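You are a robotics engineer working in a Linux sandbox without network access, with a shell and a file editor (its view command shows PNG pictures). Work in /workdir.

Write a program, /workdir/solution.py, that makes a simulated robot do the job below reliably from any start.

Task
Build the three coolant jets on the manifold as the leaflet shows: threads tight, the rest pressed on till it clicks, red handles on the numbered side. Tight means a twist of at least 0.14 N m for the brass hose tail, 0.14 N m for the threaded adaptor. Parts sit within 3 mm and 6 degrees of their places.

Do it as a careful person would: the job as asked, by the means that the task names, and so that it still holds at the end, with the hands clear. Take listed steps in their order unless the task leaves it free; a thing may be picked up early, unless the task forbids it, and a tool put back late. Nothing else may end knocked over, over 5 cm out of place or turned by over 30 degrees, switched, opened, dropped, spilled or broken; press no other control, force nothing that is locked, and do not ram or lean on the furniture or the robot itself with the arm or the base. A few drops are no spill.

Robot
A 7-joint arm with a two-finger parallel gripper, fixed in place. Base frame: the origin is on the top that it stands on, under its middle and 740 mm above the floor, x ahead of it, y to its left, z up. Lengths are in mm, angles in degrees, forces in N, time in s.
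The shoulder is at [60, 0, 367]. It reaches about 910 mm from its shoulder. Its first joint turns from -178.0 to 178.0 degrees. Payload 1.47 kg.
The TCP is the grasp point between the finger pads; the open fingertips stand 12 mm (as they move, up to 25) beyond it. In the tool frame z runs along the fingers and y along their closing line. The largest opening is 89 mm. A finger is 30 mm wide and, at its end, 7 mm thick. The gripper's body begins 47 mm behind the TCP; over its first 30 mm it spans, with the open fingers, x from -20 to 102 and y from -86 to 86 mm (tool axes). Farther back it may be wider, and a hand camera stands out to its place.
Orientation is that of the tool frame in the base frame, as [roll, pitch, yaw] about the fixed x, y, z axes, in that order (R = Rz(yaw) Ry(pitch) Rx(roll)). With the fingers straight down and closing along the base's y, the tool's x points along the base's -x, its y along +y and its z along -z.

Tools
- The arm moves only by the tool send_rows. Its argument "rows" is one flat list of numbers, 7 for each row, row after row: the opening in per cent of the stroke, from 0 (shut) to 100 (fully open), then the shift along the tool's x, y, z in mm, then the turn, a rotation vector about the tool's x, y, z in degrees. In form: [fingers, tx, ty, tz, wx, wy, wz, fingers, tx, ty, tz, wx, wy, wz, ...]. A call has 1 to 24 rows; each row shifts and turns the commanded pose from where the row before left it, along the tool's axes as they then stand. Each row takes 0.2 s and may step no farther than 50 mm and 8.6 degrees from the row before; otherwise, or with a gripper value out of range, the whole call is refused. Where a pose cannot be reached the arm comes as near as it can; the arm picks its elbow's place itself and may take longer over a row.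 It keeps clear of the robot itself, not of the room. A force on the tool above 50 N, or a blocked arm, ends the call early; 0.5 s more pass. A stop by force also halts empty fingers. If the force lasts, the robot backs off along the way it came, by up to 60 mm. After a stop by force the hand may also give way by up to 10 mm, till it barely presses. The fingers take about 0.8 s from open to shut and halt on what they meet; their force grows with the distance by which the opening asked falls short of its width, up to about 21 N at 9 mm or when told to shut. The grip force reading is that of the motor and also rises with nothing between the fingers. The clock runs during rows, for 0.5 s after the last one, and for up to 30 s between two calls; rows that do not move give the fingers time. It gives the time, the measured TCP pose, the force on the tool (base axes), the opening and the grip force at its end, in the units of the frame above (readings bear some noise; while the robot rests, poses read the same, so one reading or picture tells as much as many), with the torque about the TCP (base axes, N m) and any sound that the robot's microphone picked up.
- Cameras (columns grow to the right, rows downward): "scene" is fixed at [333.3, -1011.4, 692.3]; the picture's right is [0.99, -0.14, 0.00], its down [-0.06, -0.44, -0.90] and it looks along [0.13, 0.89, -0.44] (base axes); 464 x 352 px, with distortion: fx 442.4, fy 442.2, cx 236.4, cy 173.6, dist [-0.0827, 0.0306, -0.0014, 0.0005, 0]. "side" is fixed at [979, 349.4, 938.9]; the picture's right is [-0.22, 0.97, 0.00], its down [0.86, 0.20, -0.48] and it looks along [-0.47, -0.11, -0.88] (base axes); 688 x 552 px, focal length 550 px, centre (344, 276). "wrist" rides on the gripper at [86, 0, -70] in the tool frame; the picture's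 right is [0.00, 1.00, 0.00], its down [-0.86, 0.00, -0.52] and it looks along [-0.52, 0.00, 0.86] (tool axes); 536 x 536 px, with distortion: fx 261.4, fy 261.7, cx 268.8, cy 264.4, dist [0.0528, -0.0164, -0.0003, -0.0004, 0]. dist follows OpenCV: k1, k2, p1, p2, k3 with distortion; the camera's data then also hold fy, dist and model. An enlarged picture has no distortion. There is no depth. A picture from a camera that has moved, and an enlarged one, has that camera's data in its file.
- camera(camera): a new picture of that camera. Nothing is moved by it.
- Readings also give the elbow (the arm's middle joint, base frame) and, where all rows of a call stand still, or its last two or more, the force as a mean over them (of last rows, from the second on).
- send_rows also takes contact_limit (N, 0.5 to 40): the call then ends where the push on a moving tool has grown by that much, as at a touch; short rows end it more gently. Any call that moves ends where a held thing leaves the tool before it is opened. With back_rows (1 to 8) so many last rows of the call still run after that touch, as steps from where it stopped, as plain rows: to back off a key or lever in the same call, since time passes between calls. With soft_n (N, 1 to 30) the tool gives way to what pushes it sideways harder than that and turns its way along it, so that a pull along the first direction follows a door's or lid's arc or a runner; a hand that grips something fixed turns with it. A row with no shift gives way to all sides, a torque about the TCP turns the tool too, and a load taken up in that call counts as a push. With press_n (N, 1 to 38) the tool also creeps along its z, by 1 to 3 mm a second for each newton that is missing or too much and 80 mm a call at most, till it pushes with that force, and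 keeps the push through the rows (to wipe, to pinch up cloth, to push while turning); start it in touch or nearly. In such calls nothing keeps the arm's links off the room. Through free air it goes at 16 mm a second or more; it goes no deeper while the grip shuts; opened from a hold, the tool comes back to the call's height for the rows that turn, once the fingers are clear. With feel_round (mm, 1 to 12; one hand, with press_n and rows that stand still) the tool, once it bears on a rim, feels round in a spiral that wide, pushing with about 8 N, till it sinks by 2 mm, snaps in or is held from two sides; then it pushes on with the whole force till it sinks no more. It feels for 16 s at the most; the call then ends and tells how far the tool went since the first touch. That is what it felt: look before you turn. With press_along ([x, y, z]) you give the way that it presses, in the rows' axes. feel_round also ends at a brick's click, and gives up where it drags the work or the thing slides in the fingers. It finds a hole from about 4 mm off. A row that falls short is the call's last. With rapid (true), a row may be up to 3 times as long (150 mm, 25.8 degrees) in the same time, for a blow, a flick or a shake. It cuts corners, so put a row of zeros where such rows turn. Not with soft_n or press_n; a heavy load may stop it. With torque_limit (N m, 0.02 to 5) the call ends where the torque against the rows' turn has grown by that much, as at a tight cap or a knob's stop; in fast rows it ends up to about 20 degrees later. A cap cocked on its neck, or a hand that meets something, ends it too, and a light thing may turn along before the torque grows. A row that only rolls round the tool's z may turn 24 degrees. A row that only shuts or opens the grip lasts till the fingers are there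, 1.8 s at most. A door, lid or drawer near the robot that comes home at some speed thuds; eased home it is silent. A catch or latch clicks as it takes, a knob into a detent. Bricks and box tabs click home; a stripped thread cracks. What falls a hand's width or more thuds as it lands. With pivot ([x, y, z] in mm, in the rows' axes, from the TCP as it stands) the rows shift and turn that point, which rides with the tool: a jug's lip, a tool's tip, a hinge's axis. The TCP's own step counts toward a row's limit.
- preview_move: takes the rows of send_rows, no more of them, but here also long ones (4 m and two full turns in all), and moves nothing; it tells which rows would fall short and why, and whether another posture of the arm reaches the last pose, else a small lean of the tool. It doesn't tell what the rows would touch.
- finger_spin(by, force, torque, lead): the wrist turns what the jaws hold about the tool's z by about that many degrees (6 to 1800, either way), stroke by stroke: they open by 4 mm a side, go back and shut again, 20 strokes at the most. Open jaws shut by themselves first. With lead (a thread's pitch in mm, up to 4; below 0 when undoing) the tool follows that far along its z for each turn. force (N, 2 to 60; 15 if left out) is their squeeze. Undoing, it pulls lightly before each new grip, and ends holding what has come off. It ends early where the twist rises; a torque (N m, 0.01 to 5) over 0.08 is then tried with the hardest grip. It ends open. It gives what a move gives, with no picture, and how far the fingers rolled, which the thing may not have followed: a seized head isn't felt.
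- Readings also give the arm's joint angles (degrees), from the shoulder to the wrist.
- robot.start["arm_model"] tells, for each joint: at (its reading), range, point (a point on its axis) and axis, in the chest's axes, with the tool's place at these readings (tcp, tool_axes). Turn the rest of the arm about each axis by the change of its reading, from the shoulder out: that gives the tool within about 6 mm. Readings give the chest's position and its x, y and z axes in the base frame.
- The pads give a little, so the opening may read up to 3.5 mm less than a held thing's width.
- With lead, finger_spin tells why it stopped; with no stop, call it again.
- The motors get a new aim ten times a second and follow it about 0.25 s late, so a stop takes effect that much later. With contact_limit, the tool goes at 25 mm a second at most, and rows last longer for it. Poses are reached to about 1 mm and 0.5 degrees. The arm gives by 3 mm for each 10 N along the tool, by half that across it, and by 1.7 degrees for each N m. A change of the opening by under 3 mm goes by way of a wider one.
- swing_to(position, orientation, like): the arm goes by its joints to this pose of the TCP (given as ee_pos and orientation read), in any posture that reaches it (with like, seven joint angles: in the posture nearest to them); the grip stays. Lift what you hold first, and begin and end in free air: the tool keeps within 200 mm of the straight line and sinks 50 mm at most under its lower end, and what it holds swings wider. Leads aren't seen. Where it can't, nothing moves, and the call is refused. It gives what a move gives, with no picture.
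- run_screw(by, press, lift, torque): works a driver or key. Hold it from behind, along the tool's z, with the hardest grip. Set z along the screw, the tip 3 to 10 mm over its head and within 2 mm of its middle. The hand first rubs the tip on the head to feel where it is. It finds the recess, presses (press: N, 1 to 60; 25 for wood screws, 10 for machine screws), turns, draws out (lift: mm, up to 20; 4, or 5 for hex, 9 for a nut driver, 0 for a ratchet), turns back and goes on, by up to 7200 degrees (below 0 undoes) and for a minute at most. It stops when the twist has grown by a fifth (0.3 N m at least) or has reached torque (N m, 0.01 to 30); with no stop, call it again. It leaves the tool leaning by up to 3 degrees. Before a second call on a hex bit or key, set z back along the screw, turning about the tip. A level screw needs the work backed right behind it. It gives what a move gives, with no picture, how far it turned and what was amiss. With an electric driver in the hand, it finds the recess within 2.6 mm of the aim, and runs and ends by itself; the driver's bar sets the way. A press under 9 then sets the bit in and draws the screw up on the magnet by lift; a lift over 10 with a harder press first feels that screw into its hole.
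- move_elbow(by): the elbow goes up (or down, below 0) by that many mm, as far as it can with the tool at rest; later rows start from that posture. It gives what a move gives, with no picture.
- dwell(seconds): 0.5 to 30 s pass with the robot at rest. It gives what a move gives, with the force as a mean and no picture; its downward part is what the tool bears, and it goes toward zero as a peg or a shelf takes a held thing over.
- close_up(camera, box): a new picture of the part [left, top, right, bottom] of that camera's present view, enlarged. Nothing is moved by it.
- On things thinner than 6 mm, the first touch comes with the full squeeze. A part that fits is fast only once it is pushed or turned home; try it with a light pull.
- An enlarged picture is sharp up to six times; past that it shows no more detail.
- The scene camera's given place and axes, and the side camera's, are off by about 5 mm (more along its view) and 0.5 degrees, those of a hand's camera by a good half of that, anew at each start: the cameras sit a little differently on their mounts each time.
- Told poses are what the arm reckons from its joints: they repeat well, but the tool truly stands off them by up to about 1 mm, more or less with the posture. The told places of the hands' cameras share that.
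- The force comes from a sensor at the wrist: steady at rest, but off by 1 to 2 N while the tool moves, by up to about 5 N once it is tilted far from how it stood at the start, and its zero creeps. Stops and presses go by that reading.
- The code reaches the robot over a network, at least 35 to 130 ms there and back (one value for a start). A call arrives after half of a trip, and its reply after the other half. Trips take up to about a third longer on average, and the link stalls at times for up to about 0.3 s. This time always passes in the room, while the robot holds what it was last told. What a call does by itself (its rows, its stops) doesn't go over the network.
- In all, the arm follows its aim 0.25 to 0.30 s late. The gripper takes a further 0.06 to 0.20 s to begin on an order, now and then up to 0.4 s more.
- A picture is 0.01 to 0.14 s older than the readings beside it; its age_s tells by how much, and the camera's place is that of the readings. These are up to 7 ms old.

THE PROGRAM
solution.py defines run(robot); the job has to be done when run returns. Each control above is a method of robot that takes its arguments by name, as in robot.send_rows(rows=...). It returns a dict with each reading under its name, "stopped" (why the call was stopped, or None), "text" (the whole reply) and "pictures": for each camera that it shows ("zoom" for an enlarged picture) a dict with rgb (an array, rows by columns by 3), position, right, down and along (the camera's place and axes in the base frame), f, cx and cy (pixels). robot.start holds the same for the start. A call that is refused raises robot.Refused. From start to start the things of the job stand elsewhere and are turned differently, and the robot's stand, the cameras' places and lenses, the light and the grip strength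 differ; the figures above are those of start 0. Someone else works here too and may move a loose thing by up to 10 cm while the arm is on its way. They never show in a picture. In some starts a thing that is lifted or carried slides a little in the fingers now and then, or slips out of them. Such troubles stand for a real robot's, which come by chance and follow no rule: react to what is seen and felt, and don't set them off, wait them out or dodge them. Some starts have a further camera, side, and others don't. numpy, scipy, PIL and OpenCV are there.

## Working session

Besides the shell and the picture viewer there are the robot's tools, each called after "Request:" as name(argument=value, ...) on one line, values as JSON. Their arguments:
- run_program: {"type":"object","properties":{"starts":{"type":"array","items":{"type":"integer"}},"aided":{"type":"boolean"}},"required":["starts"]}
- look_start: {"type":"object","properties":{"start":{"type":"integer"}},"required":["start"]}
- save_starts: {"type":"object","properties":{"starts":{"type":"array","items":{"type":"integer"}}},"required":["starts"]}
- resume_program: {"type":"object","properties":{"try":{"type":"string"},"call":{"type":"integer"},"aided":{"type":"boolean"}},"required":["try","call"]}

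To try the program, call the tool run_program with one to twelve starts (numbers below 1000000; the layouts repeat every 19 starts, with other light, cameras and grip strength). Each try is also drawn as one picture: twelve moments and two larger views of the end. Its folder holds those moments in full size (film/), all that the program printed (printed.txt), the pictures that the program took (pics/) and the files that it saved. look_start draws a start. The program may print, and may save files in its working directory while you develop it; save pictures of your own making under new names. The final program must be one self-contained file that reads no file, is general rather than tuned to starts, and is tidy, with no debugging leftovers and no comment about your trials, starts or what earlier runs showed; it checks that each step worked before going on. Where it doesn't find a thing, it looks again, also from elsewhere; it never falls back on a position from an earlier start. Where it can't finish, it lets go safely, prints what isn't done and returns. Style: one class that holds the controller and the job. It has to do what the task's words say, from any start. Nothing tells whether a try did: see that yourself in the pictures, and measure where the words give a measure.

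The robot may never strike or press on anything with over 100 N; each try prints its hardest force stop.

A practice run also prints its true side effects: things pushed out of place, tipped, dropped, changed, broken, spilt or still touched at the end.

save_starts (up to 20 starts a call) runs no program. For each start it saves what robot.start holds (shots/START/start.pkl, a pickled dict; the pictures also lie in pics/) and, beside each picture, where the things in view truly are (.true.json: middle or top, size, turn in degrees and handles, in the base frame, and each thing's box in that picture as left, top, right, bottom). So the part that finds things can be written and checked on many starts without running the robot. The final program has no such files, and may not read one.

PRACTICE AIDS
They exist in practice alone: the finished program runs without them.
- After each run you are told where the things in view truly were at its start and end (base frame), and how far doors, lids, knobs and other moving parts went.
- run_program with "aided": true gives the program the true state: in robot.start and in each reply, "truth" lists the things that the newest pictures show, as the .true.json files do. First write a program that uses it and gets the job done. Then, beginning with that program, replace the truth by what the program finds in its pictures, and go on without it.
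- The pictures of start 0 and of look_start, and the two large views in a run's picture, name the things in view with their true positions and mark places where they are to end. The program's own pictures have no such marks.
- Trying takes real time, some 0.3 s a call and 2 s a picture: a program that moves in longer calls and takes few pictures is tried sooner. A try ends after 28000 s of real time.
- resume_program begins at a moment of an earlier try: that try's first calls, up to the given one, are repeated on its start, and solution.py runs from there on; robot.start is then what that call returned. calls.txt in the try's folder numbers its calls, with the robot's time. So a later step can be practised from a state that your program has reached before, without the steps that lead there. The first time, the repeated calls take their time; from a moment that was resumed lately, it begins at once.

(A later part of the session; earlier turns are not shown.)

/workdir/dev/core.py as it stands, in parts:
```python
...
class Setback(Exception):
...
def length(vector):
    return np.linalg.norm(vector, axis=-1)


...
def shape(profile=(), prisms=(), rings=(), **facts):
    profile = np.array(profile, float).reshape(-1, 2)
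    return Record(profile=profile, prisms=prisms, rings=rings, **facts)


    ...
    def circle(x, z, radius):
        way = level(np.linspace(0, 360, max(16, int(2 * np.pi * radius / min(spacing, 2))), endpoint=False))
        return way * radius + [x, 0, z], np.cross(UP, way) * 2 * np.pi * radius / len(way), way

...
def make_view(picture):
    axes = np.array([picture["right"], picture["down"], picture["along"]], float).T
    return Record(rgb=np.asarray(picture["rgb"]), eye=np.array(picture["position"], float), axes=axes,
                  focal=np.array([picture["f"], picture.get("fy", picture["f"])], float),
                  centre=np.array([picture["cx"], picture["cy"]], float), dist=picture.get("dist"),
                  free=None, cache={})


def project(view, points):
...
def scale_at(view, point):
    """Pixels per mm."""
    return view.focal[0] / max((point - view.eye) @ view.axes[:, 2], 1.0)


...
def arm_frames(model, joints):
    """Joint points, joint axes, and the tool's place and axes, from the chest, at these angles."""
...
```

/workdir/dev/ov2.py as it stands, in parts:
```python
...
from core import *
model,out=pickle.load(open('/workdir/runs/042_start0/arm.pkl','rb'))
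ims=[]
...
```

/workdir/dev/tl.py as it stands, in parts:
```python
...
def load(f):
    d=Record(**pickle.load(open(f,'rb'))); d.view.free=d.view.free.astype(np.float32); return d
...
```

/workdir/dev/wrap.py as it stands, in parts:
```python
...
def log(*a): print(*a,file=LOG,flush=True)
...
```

View /workdir/dev/ov0.png

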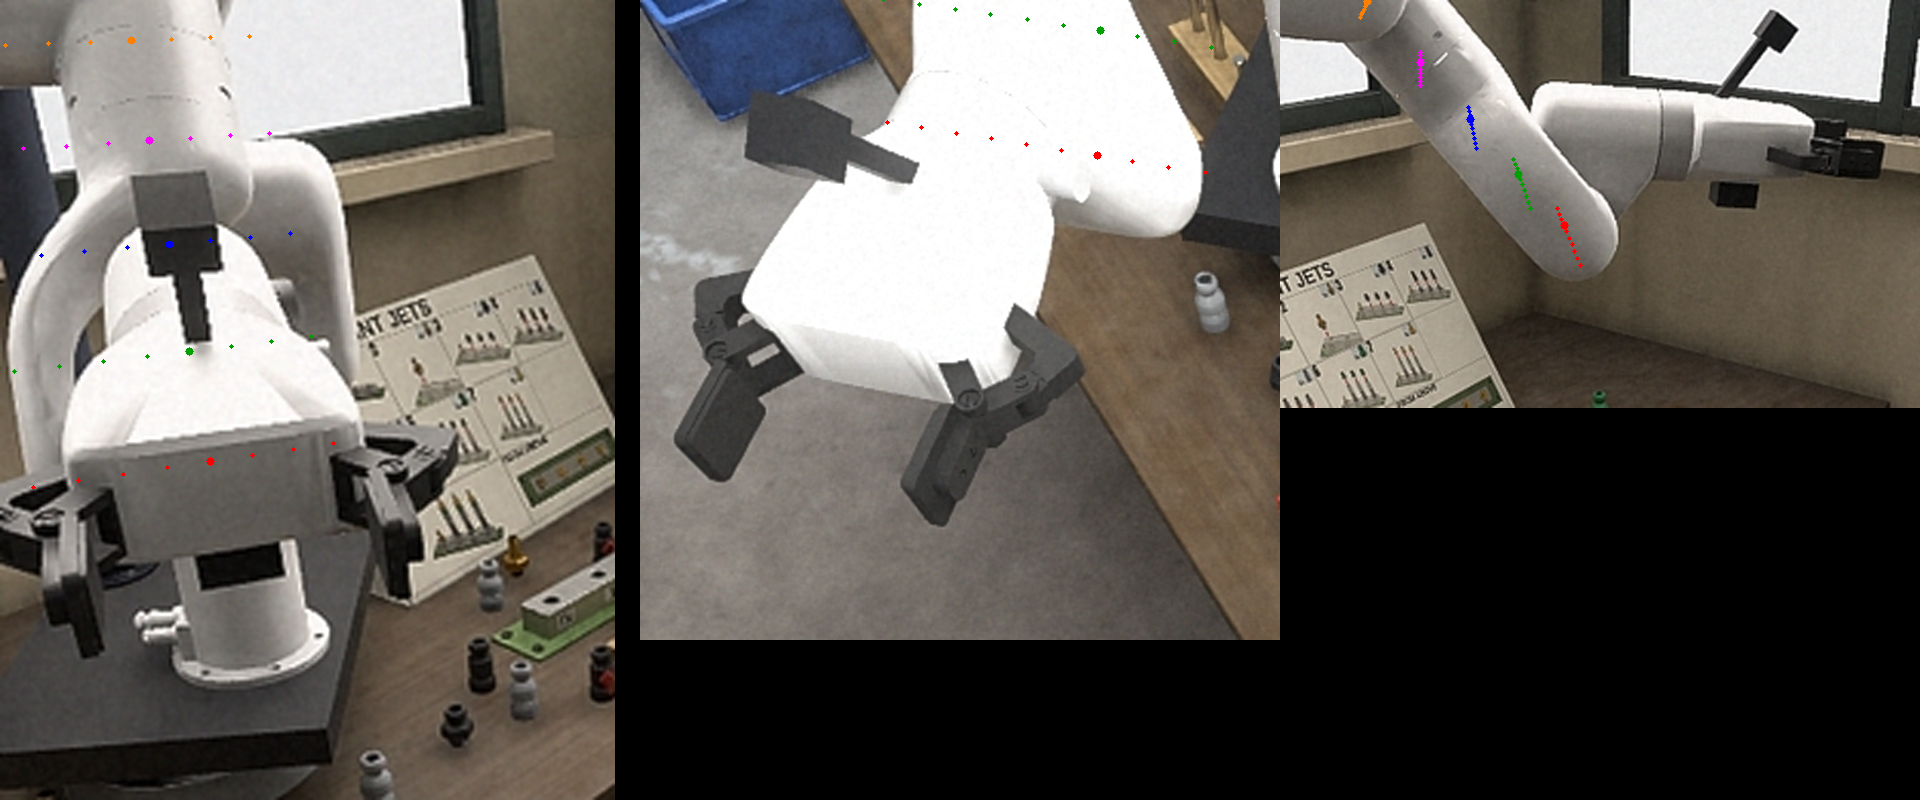

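```bash
cd /workdir/runs/041_start303 && ls | head -20; wc -l calls.txt; sed -n 640,730p calls.txt | cut -c1-220; cat printed.txt; ls pics | tail -5; cat pics/738*.json 2>/dev/null | head -30
```

```text
calls.txt
film
film.png
pics
printed.txt
solution.py
908 calls.txt
640 1176.5 s send_rows
641 1176.6 s preview_move
642 1180.4 s send_rows
643 1180.5 s close_up
644 1183.5 s preview_move
645 1184.9 s send_rows
646 1188.4 s send_rows
647 1189.7 s send_rows
648 1191.5 s send_rows
649 1191.6 s preview_move
650 1195.6 s send_rows
651 1195.7 s close_up
652 1200.0 s preview_move
653 1201.4 s send_rows
654 1203.2 s send_rows
655 1205.5 s send_rows
656 1206.7 s send_rows
657 1208.7 s send_rows
658 1209.8 s send_rows
659 1209.9 s preview_move
660 1214.1 s send_rows
661 1214.2 s close_up
662 1216.5 s preview_move
663 1217.9 s send_rows
664 1221.4 s send_rows
665 1223.2 s send_rows
666 1225.0 s send_rows
667 1225.2 s preview_move
668 1227.8 s send_rows
669 1230.4 s dwell
670 1232.7 s send_rows
671 1234.2 s send_rows
672 1234.3 s preview_move
673 1236.4 s send_rows
674 1238.4 s swing_to
675 1238.6 s preview_move
676 1241.0 s send_rows
677 1241.1 s close_up
678 1246.5 s preview_move
679 1249.0 s send_rows
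680 1249.1 s close_up
681 1253.5 s preview_move
682 1254.9 s send_rows
683 1258.4 s send_rows
684 1260.1 s send_rows
685 1261.9 s send_rows
686 1262.4 s preview_move
687 1267.0 s send_rows
688 1267.1 s close_up
689 1269.5 s preview_move
690 1270.9 s send_rows
691 1272.7 s send_rows
692 1274.9 s send_rows
693 1276.1 s send_rows
694 1278.1 s send_rows
695 1278.3 s preview_move
696 1280.7 s send_rows
697 1283.4 s swing_to
698 1283.6 s preview_move
699 1286.6 s send_rows
700 1286.8 s close_up
701 1288.9 s preview_move
702 1290.4 s send_rows
703 1293.9 s send_rows
704 1295.1 s send_rows
705 1296.9 s send_rows
706 1297.0 s preview_move
707 1302.0 s send_rows
708 1302.1 s close_up
709 1304.4 s send_rows
710 1305.4 s send_rows
711 1306.4 s send_rows
712 1307.5 s send_rows
713 1308.5 s send_rows
714 1309.5 s send_rows
715 1310.5 s send_rows
716 1311.5 s send_rows
717 1312.5 s send_rows
718 1313.6 s send_rows
719 1314.6 s send_rows
720 1316.4 s send_rows
721 1316.5 s close_up
722 1318.3 s send_rows
723 1319.5 s send_rows
724 1320.5 s send_rows
725 1321.5 s send_rows
726 1322.5 s send_rows
727 1323.5 s send_rows
728 1324.5 s send_rows
729 1325.5 s send_rows
730 1326.6 s send_rows
Trying again, as the long grey hose piece slipped out of the fingers.
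Trying again, as the long grey hose piece slipped out of the fingers.
Trying again, as the short green hose piece slipped out of the fingers.
Trying again, as the short green hose piece did not stay in its place.
Trying again, as the short green hose piece slipped out of the fingers.
Not done: the short green hose piece at port 3, and all that follows.
863_zoom.png
893_zoom.json
893_zoom.png
926_zoom.json
926_zoom.png
{"position": [467.5, 434.0, 196.0], "right": [0.7259, -0.6878, 0.0003], "down": [-0.5668, -0.5983, -0.5664], "along": [0.3897, 0.411, -0.8241], "f": 451.4, "cx": 275.6, "cy": 81.6, "age_s": 0.04}
```

```bash
cd /workdir && cat > solution.py <<'E'
import sys
sys.path.insert(0,'/workdir/dev')
from wrap import *
def run(robot):
    r=robot.dwell(seconds=.5); log(r['text'])
    out=[r]
    for cam in ('scene','side'):
        try: r=robot.camera(camera=cam)
        except robot.Refused as e: log(e); continue
        out.append(r)
        for t in r.get('truth',[]): log(t['name'],t['centre'],t['tilt'])
        lens=make_view(r['pictures'][cam]); c=project(lens,np.array([380,230,100.])); side=600*scale_at(lens,np.array([380,230,100.]))
        H,W=lens.rgb.shape[:2]; side=min(side,H); x=np.clip(c[0]-side/2,0,W-side); y=np.clip(c[1]-side/2,0,H-side)
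        out.append(robot.close_up(camera=cam,box=[int(x),int(y),int(x+side),int(y+side)]))
    pickle.dump(out,open('o.pkl','wb'))
E
```

```text
(no output)
```

Request:
resume_program(try="041_start303", call=692, aided=true)

```text
start 303: the program ran to its end; ended at 1276 s after 5 calls; force stops 0; side effects: jet short is still touched; picture: runs/043_start303/film.png
truly, at the start (base frame, mm): brass hose tail middle [303.0, 233.0, 23.0], turned -19.0 degrees; threaded adaptor middle [346.0, 198.0, 18.0], turned -132.0 degrees; threaded adaptor middle [671.0, 224.0, 18.0], turned 160.0 degrees; threaded adaptor middle [778.0, 417.0, 18.0], turned -178.0 degrees; coolant valve middle [413.0, -13.0, 25.0], turned -161.0 degrees; coolant valve middle [210.0, 107.0, 25.0], turned 68.0 degrees; coolant valve middle [183.0, -161.0, 25.0], turned -149.0 degrees; long grey hose piece middle [326.0, -10.0, 26.0], turned 82.0 degrees; long grey hose piece middle [201.0, 0.0, 26.0], turned 113.0 degrees; long grey hose piece middle [252.0, 154.0, 26.0], turned -160.0 degrees; short green hose piece middle [631.0, 578.0, 16.0], turned -153.0 degrees; short green hose piece middle [634.0, 188.0, 16.0], turned 76.0 degrees; short green hose piece middle [572.0, 104.0, 16.0], turned -132.0 degrees; yellow nozzle middle [551.0, 496.0, 19.0], turned -50.0 degrees; yellow nozzle middle [578.0, 360.0, 19.0], turned 11.0 degrees; yellow nozzle middle [637.0, 274.0, 19.0], turned 51.0 degrees
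truly, at the end (base frame, mm): brass hose tail middle [346.0, 134.0, 49.0], turned 66.0 degrees; threaded adaptor middle [396.0, 184.0, 44.0], turned 9.0 degrees; threaded adaptor middle [445.0, 233.0, 44.0], turned -113.0 degrees; threaded adaptor middle [495.0, 283.0, 44.0], turned -112.0 degrees; coolant valve middle [419.0, 138.0, 14.0], turned 137.0 degrees; coolant valve middle [449.0, 230.0, 76.0], turned 46.0 degrees; coolant valve middle [498.0, 280.0, 76.0], turned 47.0 degrees; long grey hose piece middle [445.0, 233.0, 116.0], turned 37.0 degrees; long grey hose piece middle [495.0, 283.0, 116.0], turned 71.0 degrees; long grey hose piece middle [394.0, 106.0, 13.0], turned 135.0 degrees; short green hose piece middle [500.0, 466.0, 20.0], turned -76.0 degrees; short green hose piece middle [445.0, 233.0, 147.0], turned 17.0 degrees; short green hose piece middle [373.0, 84.0, 13.0], turned -44.0 degrees; yellow nozzle middle [555.0, 521.0, 19.0], turned -63.0 degrees; yellow nozzle middle [578.0, 360.0, 19.0], turned 11.0 degrees; yellow nozzle middle [637.0, 274.0, 19.0], turned 51.0 degrees
```

```bash
cd /workdir && cp dev/pure_v2.py solution.py; head -20 runs/043_start303/log.txt; ls runs/043_start303/pics; cd dev; python - <<'E'
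import pickle,numpy as np,cv2
o=pickle.load(open('/workdir/runs/043_start303/o.pkl','rb'))
ims=[cv2.resize(p['rgb'],None,fx=800/p['rgb'].shape[0],fy=800/p['rgb'].shape[0]) for r in o for k,p in r['pictures'].items() if k=='zoom']
cv2.imwrite('m1.png',np.hstack(ims)[...,::-1])
E
```

```text
time: 1276.0
ee_pos: [489.4, 454.5, 26.1]
orientation: [-179.8, -66.2, 46.4]
ft_force: [-0.3, 0.0, 2.6]
mean force: [-0.42, -0.16, 2.8]
ft_torque: [0.04, -0.08, 0.01]
finger_gap: 25.6
gripper_force: 27.7
joint angles: [74.0, 81.2, -31.7, 107.7, 5.3, -65.8, 35.2]
elbow: [168.0, 277.0, 368.0]
chest position: [-0.0, 0.0, 367.1]
chest axes: [[1.0, 0.0, 0.0], [0.0, 1.0, 0.0], [0.0, 0.0, 1.0]]
brass hose tail [346.0, 134.0, 49.0] 0
threaded adaptor [396.0, 184.0, 44.0] 0
threaded adaptor [445.0, 233.0, 44.0] 0
threaded adaptor [495.0, 283.0, 44.0] 0
coolant valve [419.0, 138.0, 14.0] 90
coolant valve [449.0, 230.0, 76.0] 0
coolant valve [498.0, 280.0, 76.0] 0
long grey hose piece [445.0, 233.0, 116.0] 0
745_scene.json
745_scene.png
746_zoom.json
746_zoom.png
747_side.json
747_side.png
748_zoom.json
748_zoom.png
```

View /workdir/dev/m1.png

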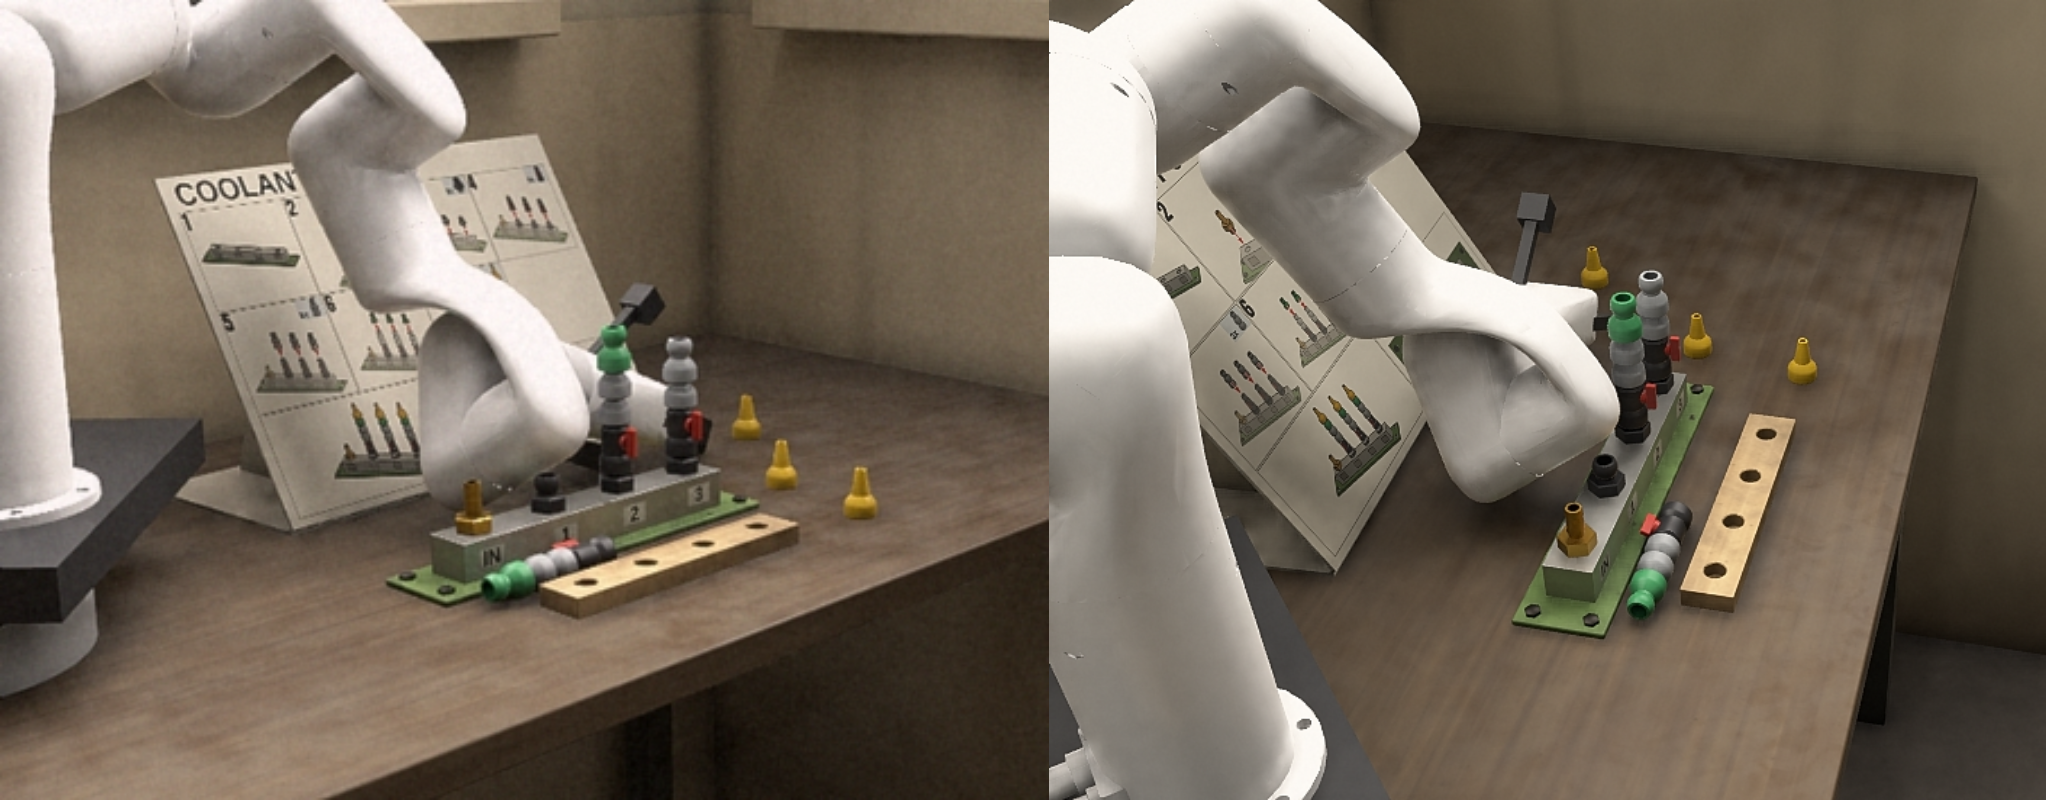

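```bash
cd /workdir/dev && cat > ov3.py <<'E'
import sys,pickle
sys.path.insert(0,'/workdir/dev')
from core import *
model,out=pickle.load(open('/workdir/runs/042_start0/arm.pkl','rb'))
o=pickle.load(open('/workdir/runs/043_start303/o.pkl','rb'))
J=np.array(o[0]['joint angles'])
shots=[(J,o[2]['pictures']['zoom']),(J,o[4]['pictures']['zoom'])]+[(out[k][1],out[k][4]) for k in (2,8,9)]
def balls(pts,lines):
    w,a5,a6=pts[5],lines[4],lines[5]
    B=[w+a6*s for s in (22,-15,-50)]+[w-a5*b-a6*48 for b in (45,90)]+[w-a5*135-a6*28]+[w-a5*b for b in (170,215,260)]
    B+=[w-a5*260+lines[3]*-70, pts[3]-lines[3]*70,pts[3],pts[3]+lines[3]*30]
    B+=[(w+pts[6]-lines[6]*97)/2+a6*15]
    return np.array(B)
ims=[]
for j,pic in shots:
    v=make_view(pic); S=760/v.rgb.shape[0]; im=cv2.resize(v.rgb,None,fx=S,fy=S,interpolation=cv2.INTER_CUBIC)
    pts,lines,t,tool=arm_frames(model,j); pts=pts+model.chest
    B=balls(pts,lines)
    for q,b in enumerate(B):
        p=(project(v,b)+.5)*S; cv2.circle(im,tuple(int(x) for x in p),int(42*scale_at(v,b)*S),(255,0,0) if q<9 else (0,0,255),1); cv2.putText(im,str(q),tuple(int(x) for x in p),0,.5,(0,120,0),1)
    if j is J:
        print(t+model.chest,pts.round(),lines.round(2))
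        jet=np.array([[396,184,z] for z in range(60,164,4)]); print('gap',(length(B[:,None]-jet).min(1)-42-12).round())
    c=np.zeros((760,760,3),np.uint8); c[:,:min(760,im.shape[1])]=im[:760,:760]; ims.append(c)
ims.append(ims[0]*0)
cv2.imwrite('ov0.png',np.vstack([np.hstack(ims[:3]),np.hstack(ims[3:])])[...,::-1])
E
python ov3.py
```

```text
[489.94846816 453.98122623  26.20981313] [[ 60.   0. 367.]
 [ 60.   0. 367.]
 [140. 278. 412.]
 [168. 277. 368.]
 [349. 242.  69.]
 [349. 242.  69.]
 [396. 354.  87.]] [[ 0.    0.    1.  ]
 [-0.96  0.28  0.  ]
 [ 0.27  0.95  0.15]
 [-0.8   0.31 -0.52]
 [ 0.43 -0.31 -0.85]
 [-0.75  0.39 -0.53]
 [ 0.63  0.66 -0.4 ]]
gap [ 38.   9. -15.   7.  30.  74. 117. 154. 193. 173. 253. 268. 279.  55.]
[489.94846816 453.98122623  26.20981313] [[ 60.   0. 367.]
 [ 60.   0. 367.]
 [140. 278. 412.]
 [168. 277. 368.]
 [349. 242.  69.]
 [349. 242.  69.]
 [396. 354.  87.]] [[ 0.    0.    1.  ]
 [-0.96  0.28  0.  ]
 [ 0.27  0.95  0.15]
 [-0.8   0.31 -0.52]
 [ 0.43 -0.31 -0.85]
 [-0.75  0.39 -0.53]
 [ 0.63  0.66 -0.4 ]]
gap [ 38.   9. -15.   7.  30.  74. 117. 154. 193. 173. 253. 268. 279.  55.]
```

View /workdir/dev/ov0.png

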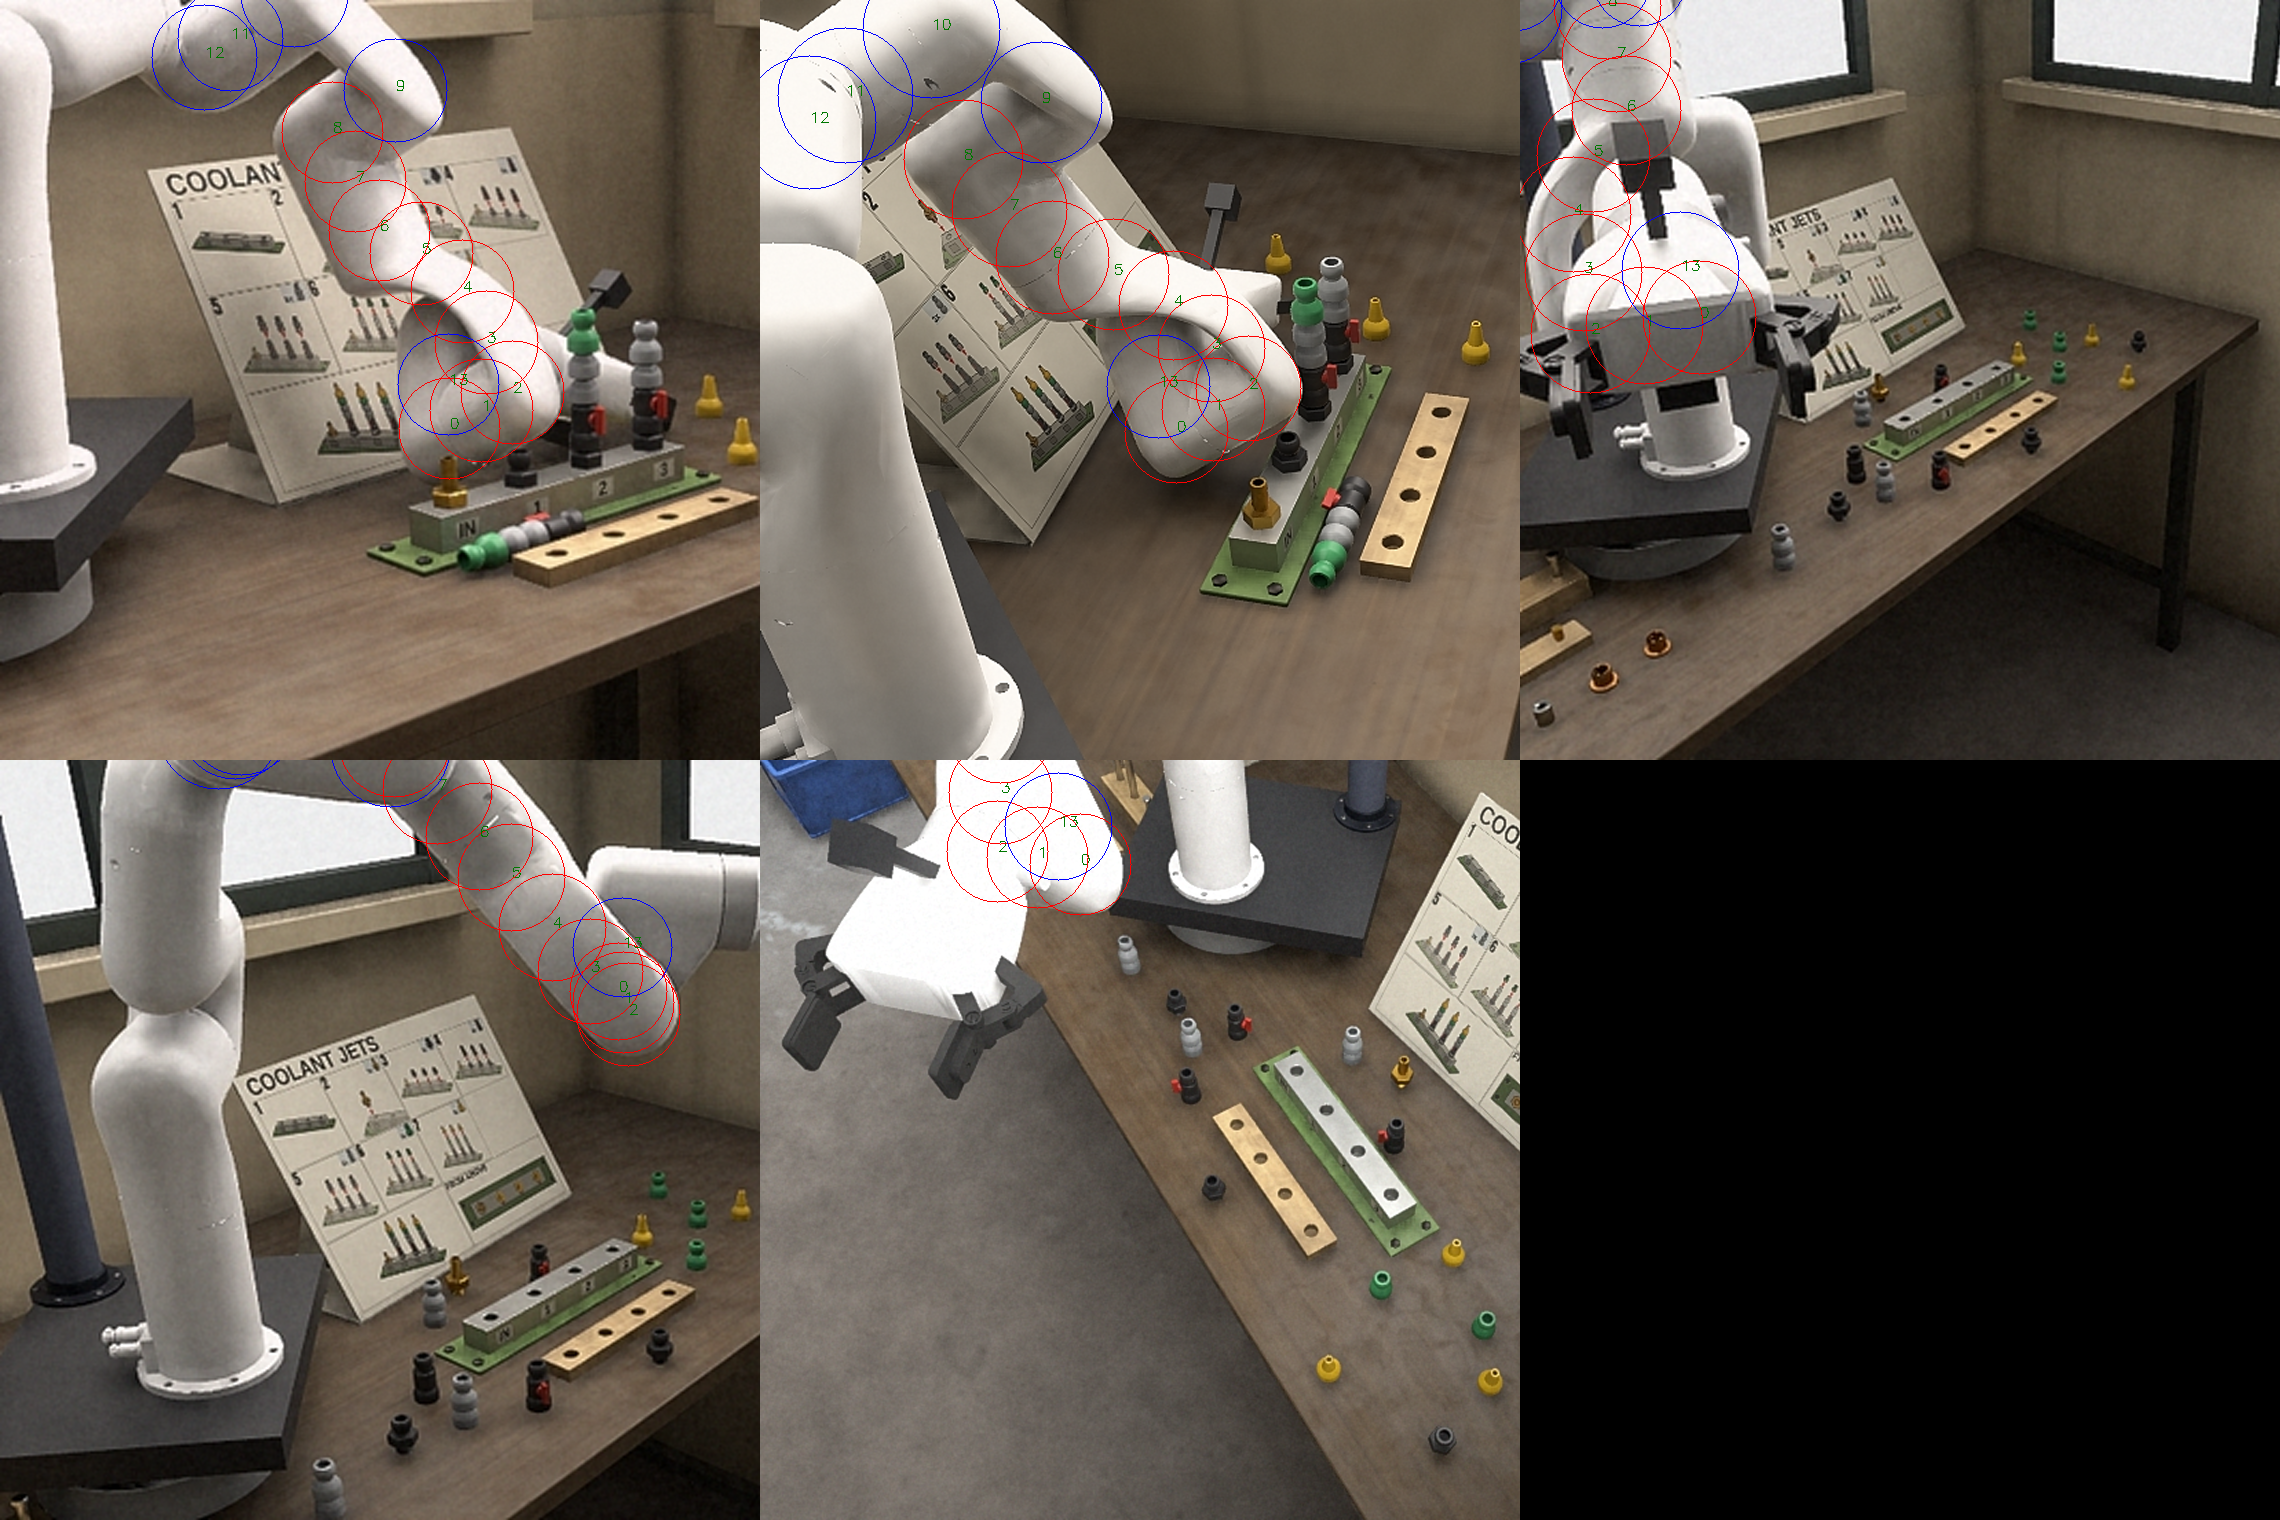

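```bash
cd /workdir/dev && cat /tmp/ed.py; cat mock.py; cat mc.py; cat pm.py; cat ../runs/041_start300/printed.txt; ls ../runs/041_start300/pics | grep png | tr '\n' ' '
```

```text
def sub(f,a,b,n=1):
    t=open(f).read(); assert t.count(a)>=1,(f,a); open(f,'w').write(t.replace(a,b) if n==0 else t.replace(a,b,n))
def between(f,a,b,new):
    t=open(f).read(); i=t.index(a); j=t.index(b,i+1) if b else len(t); open(f,'w').write(t[:i]+new+t[j:])
from t_b import *
import json,core,os
np.set_printoptions(precision=1,suppress=True,linewidth=200)
def layout(n):
    T={}
    for f in glob.glob(f'/workdir/shots/{n}/pics/*.true.json'):
        j=json.load(open(f)); j=j if isinstance(j,list) else j.get('things',j)
        for t in j: T[(t['name'],tuple(t['centre']))]=t
    return list(T.values())
def start(n): return pickle.load(open(f'/workdir/shots/{n}/start.pkl','rb'))
if not os.path.exists('mans.pkl'):
    M={}
    for n in range(19):
        st=start(n); bars=sorted([b for p in st['pictures'].values() for b in green_bars(make_view(p),np.array([60,0,367.]))],key=lambda b:-b[0])
        _,mid,yaw=bars[0]; yaw=round(yaw/45)*45.
        if (level(yaw)@(mid-[60,0,0])<0)!=(n==13): yaw+=180
        M[n]=(mid,wrap(yaw))
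    for r in glob.glob('/workdir/runs/011_*'):
        m=pickle.load(open(r+'/fix.pkl','rb'))[0]; M[int(r.split('start')[1])%19]=(m.foot,heading(m.axes[:,0]))
    pickle.dump(M,open('mans.pkl','wb'))
MANS=pickle.load(open('mans.pkl','rb'))
class Robot:
    class Refused(Exception): pass
    def __init__(s,n): s.start=start(n)
class Mock(JetBuilder):
    """planning only: moves are perfect, pictures tell the truth"""
    def __init__(s,n):
        super().__init__(Robot(n)); s.state=dict(s.state); s.notes=[]
        foot,yaw=MANS[n]; ax=turn(2,yaw); s.manifold=Record(form=MANIFOLD,foot=foot,axes=ax); s.strip=Record(form=STRIP,foot=foot-ax[:,1]*98.8,axes=ax)
        lf=Record(foot=foot+ax@[10,200,0],axes=ax@turn(0,60))
        s.fixtures=solids_of(s.manifold)+solids_of(s.strip)+[solid(lf.foot+lf.axes@[0,150,-70],(215,156,72),lf.axes)]
        along=(s.shoulder-foot)@ax[:,0]
        s.bounds=[solid(foot+ax@[0,600,0],(2000,200,2000),ax)]+[solid(foot+ax[:,0]*side*(max(590,side*along+250)+200),(200,2000,2000),ax) for side in (1,-1)]
        s.ports=[Record(place=foot+ax@[x,0,z],parts=[]) for x,z,_ in MANIFOLD.rings]
        for t,j in zip(true_things(layout(n)),layout(n)):
            if t.axes is None: t.axes=turn(2,44.5)@turn(1,97); t.foot=t.c-t.axes[:,2]*23.3
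            s.loose.append(t)
        s.leaflet=lf; lf.form=LEAFLET; s.bench=s.footprint()
        s.take_posture(s.bearing(foot))
    def put(s,pose,joints):
        s.state.update({'ee_pos':pose[:3].copy(),'orientation':Rotation.from_matrix(tool_axes(pose)).as_euler('xyz',degrees=True),'joint angles':joints})
    def reckon(s,*a): pass
    def take_posture(s,b):
        s.notes.append('POSTURE')
        pose=np.r_[(s.shoulder+400*level(b))[:2],400,b+180,10]; s.put(pose,s.plain_joints(pose))
    def move(s,*poses,step=45,**k):
        poses=np.array([s.pose,*poses])
        poses[1:,3]-=360*round((poses[1,3]-poses[0,3])/360)
        d=in_steps(poses,25,7); tr=follow(s.model,s.joints,d,12,slack=4)
        if tr is None: return 'IK'
        s.put(d[-1],tr[0][-1])
    def set_gap(s,gap):
        s.state['finger_gap']=gap if gap or sys._getframe(1).f_code.co_name=='shove' else s.last.grip.width
    def approach(s,part,*a):
        s.last=super().approach(part,*a); return s.last
    def pick(s,part):
        t=time.time(); super().pick(part); g=s.last
        if not s.held.direct or time.time()-t>2: s.notes.append('%s r%.0f gt%d t%d %.0fs'%(part.form.name[-7:],s.radius(part.foot),g.grip.tilt,g.pose[4],time.time()-t))
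    def allowed(s,p): return True
    def snap(s,*a,**k): return Record(tcp=s.tcp,tool=s.axes)
    def notice(s,v): pass
    def masked(s,v): return v
    def check_held(s,v): return 1
    def search(s,n): pass
    def set_in(s,p): s.reach(p)
    def push(s,p,h): s.reach(np.r_[p,s.pose[3:]]); return True
    def secure(s,port): port.parts[-1].foot=s.seat(port,len(port.parts)-1); s.hover_above(port.parts[-1],0); return True
    def call(s,*a,**k): return {}
    def recover(s,*p): pass
def from_run(run,view):
    """a mock in the state that a run had at one of its views"""
    run='/workdir/runs/'+run; s=Mock(int(run.split('start')[1])%19); d=load(run+'/v%03d.pkl'%view)
    ck=max(c for c in glob.glob(run+'/ck*.pkl') if int(c.split('/ck')[1][:-4])<=d.call)
    class U(pickle.Unpickler):
        def persistent_load(_,k): return dict(FORMS,m=MANIFOLD,s=STRIP,l=LEAFLET).get(k)
    old=U(open(ck,'rb')).load()
    for k in ('manifold','strip','leaflet','fixtures','bounds','bench','ports'): setattr(s,k,old[k])
    for p in d.loose+sum(d.built,[]): p.form=FORMS[p.form]
    s.loose=d.loose
    for port,parts in zip(s.ports,d.built): port.parts=parts
    s.take_posture(s.bearing(s.manifold.foot)); return s,d
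def play(n):
    s=Mock(n); s.notes=[]; t=time.time()
    core.refine=lambda v,f,foot,axes,*a,**k: Record(score=0)
    core.print=lambda m: s.notes.append(m)
    ok=all(s.add(s.ports[k],form) for form,ks in STEPS for k in ks)
    out=[]; [out.append(x) for x in s.notes if x not in out]
    print(n,'OK' if ok else 'FAIL','%.0fs'%(time.time()-t),out,flush=True); return s
if __name__=='__main__':
    for n in (map(int,sys.argv[1:]) if sys.argv[1:] else range(19)): play(n)
# Monte-Carlo: a part lies somewhere; can fetch() end in a direct grip?
from mock import *
LEAN={TAIL.name:92,ADAPTOR.name:90,VALVE.name:93,GREY.name:90,GREEN.name:99.6,NOZZLE.name:106}
def lay(s,p,at,yaw,rng):
    p.axes=turn(2,yaw)@turn(1,LEAN[p.form.name])@turn(2,rng.choice([-31,211]) if p.form is VALVE else 30 if threaded(p.form) else 0)
    p.foot=at-p.axes[:,2]*p.form.height/2; p.foot[2]+=s.ground(at,0.1)-points_of(p)[:,2].min()
class M(Mock):
    def left_at(s,pose):
        p=super().left_at(pose)
        return p
    def shove(s,p):
        a=middle_of(p).copy(); t=time.time(); super().shove(p); b=middle_of(p)*[1,1,0]; s.spots.append('shove%s t%d %.0fs'%((s.on_manifold(b)-s.on_manifold(a))[:2].round(),s.pose[4],time.time()-t))
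        if length((b-a)[:2])<1: return p.foot
        y=heading(p.axes[:,2])
        for _ in range(200):
            lay(s,p,b+s.rng.normal(0,5,3)*[1,1,0],y+s.rng.normal(0,35),s.rng)
            if distances(points_of(p)[None]+UP*.2,s.obstacles(without=[p])).min()>0.1: break
        return p.foot
    def put_down(s,**k):
        super().put_down(**k); p=s.loose[-1]; s.spots.append(int(round(p.foot[2])) if standing(p) else 'lie')
        if not standing(p): lay(s,p,middle_of(p)*[1,1,0],heading(p.axes[:,2]),s.rng)
def trial(seed,show=False):
    rng=np.random.default_rng(seed); n=int(rng.integers(19)); s=M(n); s.rng=rng; s.notes=[]; s.spots=[]
    k=int(rng.integers(16)); k=0 if seed>=1000 else k; k=int(rng.integers(1,8)) if seed>=2000 else k; k=int(rng.integers(16)) if seed>=3000 else k; steps=[(f,i) for f,ks in STEPS for i in ks]
    for f,i in steps[:k]:
        port=s.ports[i]; p=min((q for q in s.loose if q.form is f),key=lambda q:length(q.foot-port.place)); s.loose=[q for q in s.loose if q is not p]
        port.parts.append(Record(form=f,foot=s.seat(port,len(port.parts)),axes=s.manifold.axes))
    f,i=steps[k]; port=s.ports[i]; alike=sorted((q for q in s.loose if q.form is f),key=lambda q:length(q.foot-port.place)); p=alike[0]
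    origin=p.foot.copy()
    for _ in range(200):
        at=(origin+(port.place-origin)*rng.choice([0,rng.random()])+rng.normal(0,25,3))*[1,1,0]; at=origin*[1,1,0]+level(rng.random()*360)*rng.uniform(40,110) if k==0 else at; at=(port.place+rng.normal(0,50,3))*[1,1,0] if seed>=3000 else at; lay(s,p,at,rng.random()*360,rng)
        if seed>=5000:
            b=heading(origin)+rng.normal(0,12); at=level(b)*rng.uniform(124,150); lay(s,p,at,b+90+rng.normal(0,35)+180*rng.integers(2),rng)
        if distances(points_of(p)[None]+UP*.2,[b for b in s.obstacles(without=[p])]).min()>0.1 and s.ground(at,12 if seed<3000 else 2)==s.ground(at,-12 if seed<3000 else -2): break
    for q in alike[1:]: q.form=Record(**vars(q.form))
    p.yaw=wrap(heading(p.axes[:,2])-s.bearing(at)); tag='%d L%d %s r%.0f rel%.0f man%s'%(seed,n,f.name[-10:],s.radius(at),p.yaw,s.on_manifold(middle_of(p)).round())
    if show: return s,port,f,p
    t=time.time()
    for k in range(7):
        try: s.fetch(port,f); r='OK%d'%k; break
        except Setback as e: r='FAIL '+e.args[0]; s.take_posture(s.bearing(s.manifold.foot)); s.set_gap(45)
    print(tag,r,'%.0fs'%(time.time()-t),[' '.join(x.split()[-4:-1]) for x in s.notes],s.spots,flush=True)
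if __name__=='__main__':
    for seed in (range(*map(int,sys.argv[1].split(':'))) if ':' in sys.argv[1] else map(int,sys.argv[1:])): trial(seed)
import sys,cv2,numpy as np,json
run=sys.argv[1]; ims=[]
for n in map(int,sys.argv[2:]):
    im=cv2.resize(cv2.imread(f'/workdir/runs/{run}/pics/{n:03d}_zoom.png'),(300,300)); cv2.putText(im,str(n),(5,20),0,.7,(0,255,0),2); ims.append(im)
    j=json.load(open(f'/workdir/runs/{run}/pics/{n:03d}_zoom.json')); print(n,np.round(j['position']),np.round(j['along'],2))
while len(ims)%6: ims.append(ims[0]*0)
cv2.imwrite('/workdir/m1.png',np.vstack([np.hstack(ims[i:i+6]) for i in range(0,len(ims),6)]))
Trying again, as the short green hose piece slipped out of the fingers.
Trying again, as no short green hose piece could be taken in a grip fit for mounting.
Trying again, as no short green hose piece could be taken in a grip fit for mounting.
Trying again, as no short green hose piece could be taken in a grip fit for mounting.
Trying again, as the short green hose piece slipped out of the fingers.
Trying again, as the place chosen for a part does not suit.
Trying again, as the yellow nozzle slipped out of the fingers.
Trying again, as the yellow nozzle slipped out of the fingers.
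The three jets are built.
000_scene.png 000_side.png 000_wrist.png 005_zoom.png 009_zoom.png 012_zoom.png 017_zoom.png 020_zoom.png 026_zoom.png 030_zoom.png 034_zoom.png 038_zoom.png 044_zoom.png 049_zoom.png 054_zoom.png 058_zoom.png 063_zoom.png 072_zoom.png 080_zoom.png 1006_zoom.png 1012_zoom.png 1020_zoom.png 1039_zoom.png 1042_zoom.png 1054_zoom.png 1057_zoom.png 105_zoom.png 1061_zoom.png 1073_zoom.png 1085_zoom.png 1094_zoom.png 1112_zoom.png 1115_zoom.png 1123_zoom.png 1135_zoom.png 113_zoom.png 1148_zoom.png 1151_zoom.png 1160_zoom.png 1179_zoom.png 122_zoom.png 133_zoom.png 141_zoom.png 147_zoom.png 173_zoom.png 181_zoom.png 189_zoom.png 194_zoom.png 219_zoom.png 224_zoom.png 232_zoom.png 237_zoom.png 262_zoom.png 266_zoom.png 277_zoom.png 291_zoom.png 295_zoom.png 306_zoom.png 318_zoom.png 321_zoom.png 330_zoom.png 340_zoom.png 348_zoom.png 362_zoom.png 366_zoom.png 374_zoom.png 387_zoom.png 390_zoom.png 399_zoom.png 411_zoom.png 414_zoom.png 422_zoom.png 432_zoom.png 440_zoom.png 453_zoom.png 456_zoom.png 465_zoom.png 478_zoom.png 481_zoom.png 489_zoom.png 505_zoom.png 508_zoom.png 521_zoom.png 529_zoom.png 538_zoom.png 547_zoom.png 556_zoom.png 565_zoom.png 573_zoom.png 582_zoom.png 590_zoom.png 600_zoom.png 608_zoom.png 617_zoom.png 625_zoom.png 634_zoom.png 643_zoom.png 652_zoom.png 664_zoom.png 673_zoom.png 681_zoom.png 691_zoom.png 699_zoom.png 708_zoom.png 716_zoom.png 725_zoom.png 734_zoom.png 743_zoom.png 751_zoom.png 760_zoom.png 768_zoom.png 777_zoom.png 786_zoom.png 795_zoom.png 807_zoom.png 816_zoom.png 824_zoom.png 833_zoom.png 842_zoom.png 851_zoom.png 859_zoom.png 868_zoom.png 876_zoom.png 885_zoom.png 894_zoom.png 903_zoom.png 911_zoom.png 920_zoom.png 928_zoom.png 937_zoom.png 955_zoom.png 958_zoom.png 967_zoom.png 974_zoom.png 983_zoom.png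 992_zoom.png 
```

```bash
cd /workdir/dev && python pm.py 041_start300 505 508 521 529 538 547 556 565 573 582 590 600 608 617 625 634 643 652 664 673 681 691 699 708 885 894 903 911 920 928
```

```text
505 [ 479. -181.  279.] [ 0.    0.51 -0.86]
508 [ 761. -281.  159.] [-0.45  0.26 -0.86]
521 [ 632. -182.  345.] [-0.3   0.09 -0.95]
529 [ 492. -246.  141.] [ 0.15  0.67 -0.73]
538 [538.  34. 141.] [-0.68 -0.04 -0.73]
547 [522.  24. 159.] [-0.52  0.02 -0.86]
556 [521.  33. 158.] [-0.52 -0.04 -0.86]
565 [522.  24. 159.] [-0.51  0.02 -0.86]
573 [521.  33. 160.] [-0.52 -0.03 -0.86]
582 [522.  25. 159.] [-0.52  0.01 -0.85]
590 [522.  33. 159.] [-0.52 -0.04 -0.85]
600 [522.  24. 160.] [-0.52  0.02 -0.86]
608 [521.  32. 159.] [-0.52 -0.03 -0.86]
617 [522.  24. 159.] [-0.52  0.02 -0.86]
625 [522.  32. 160.] [-0.52 -0.03 -0.86]
634 [522.  27. 159.] [-0.52 -0.   -0.86]
643 [522.  33. 160.] [-0.52 -0.04 -0.86]
652 [522.  28. 159.] [-0.52 -0.01 -0.86]
664 [521.  33. 159.] [-0.52 -0.04 -0.85]
673 [521.  24. 159.] [-0.52  0.02 -0.86]
681 [522.  33. 159.] [-0.52 -0.04 -0.86]
691 [521.  23. 159.] [-0.52  0.02 -0.86]
699 [521.  33. 159.] [-0.51 -0.03 -0.86]
708 [522.  26. 160.] [-0.52 -0.   -0.86]
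885 [522.  23. 158.] [-0.52  0.02 -0.86]
894 [522.  32. 160.] [-0.52 -0.03 -0.86]
903 [522.  23. 159.] [-0.51  0.02 -0.86]
911 [521.  32. 159.] [-0.52 -0.04 -0.86]
920 [522.  27. 160.] [-0.52  0.   -0.86]
928 [521.  32. 159.] [-0.52 -0.03 -0.86]
```

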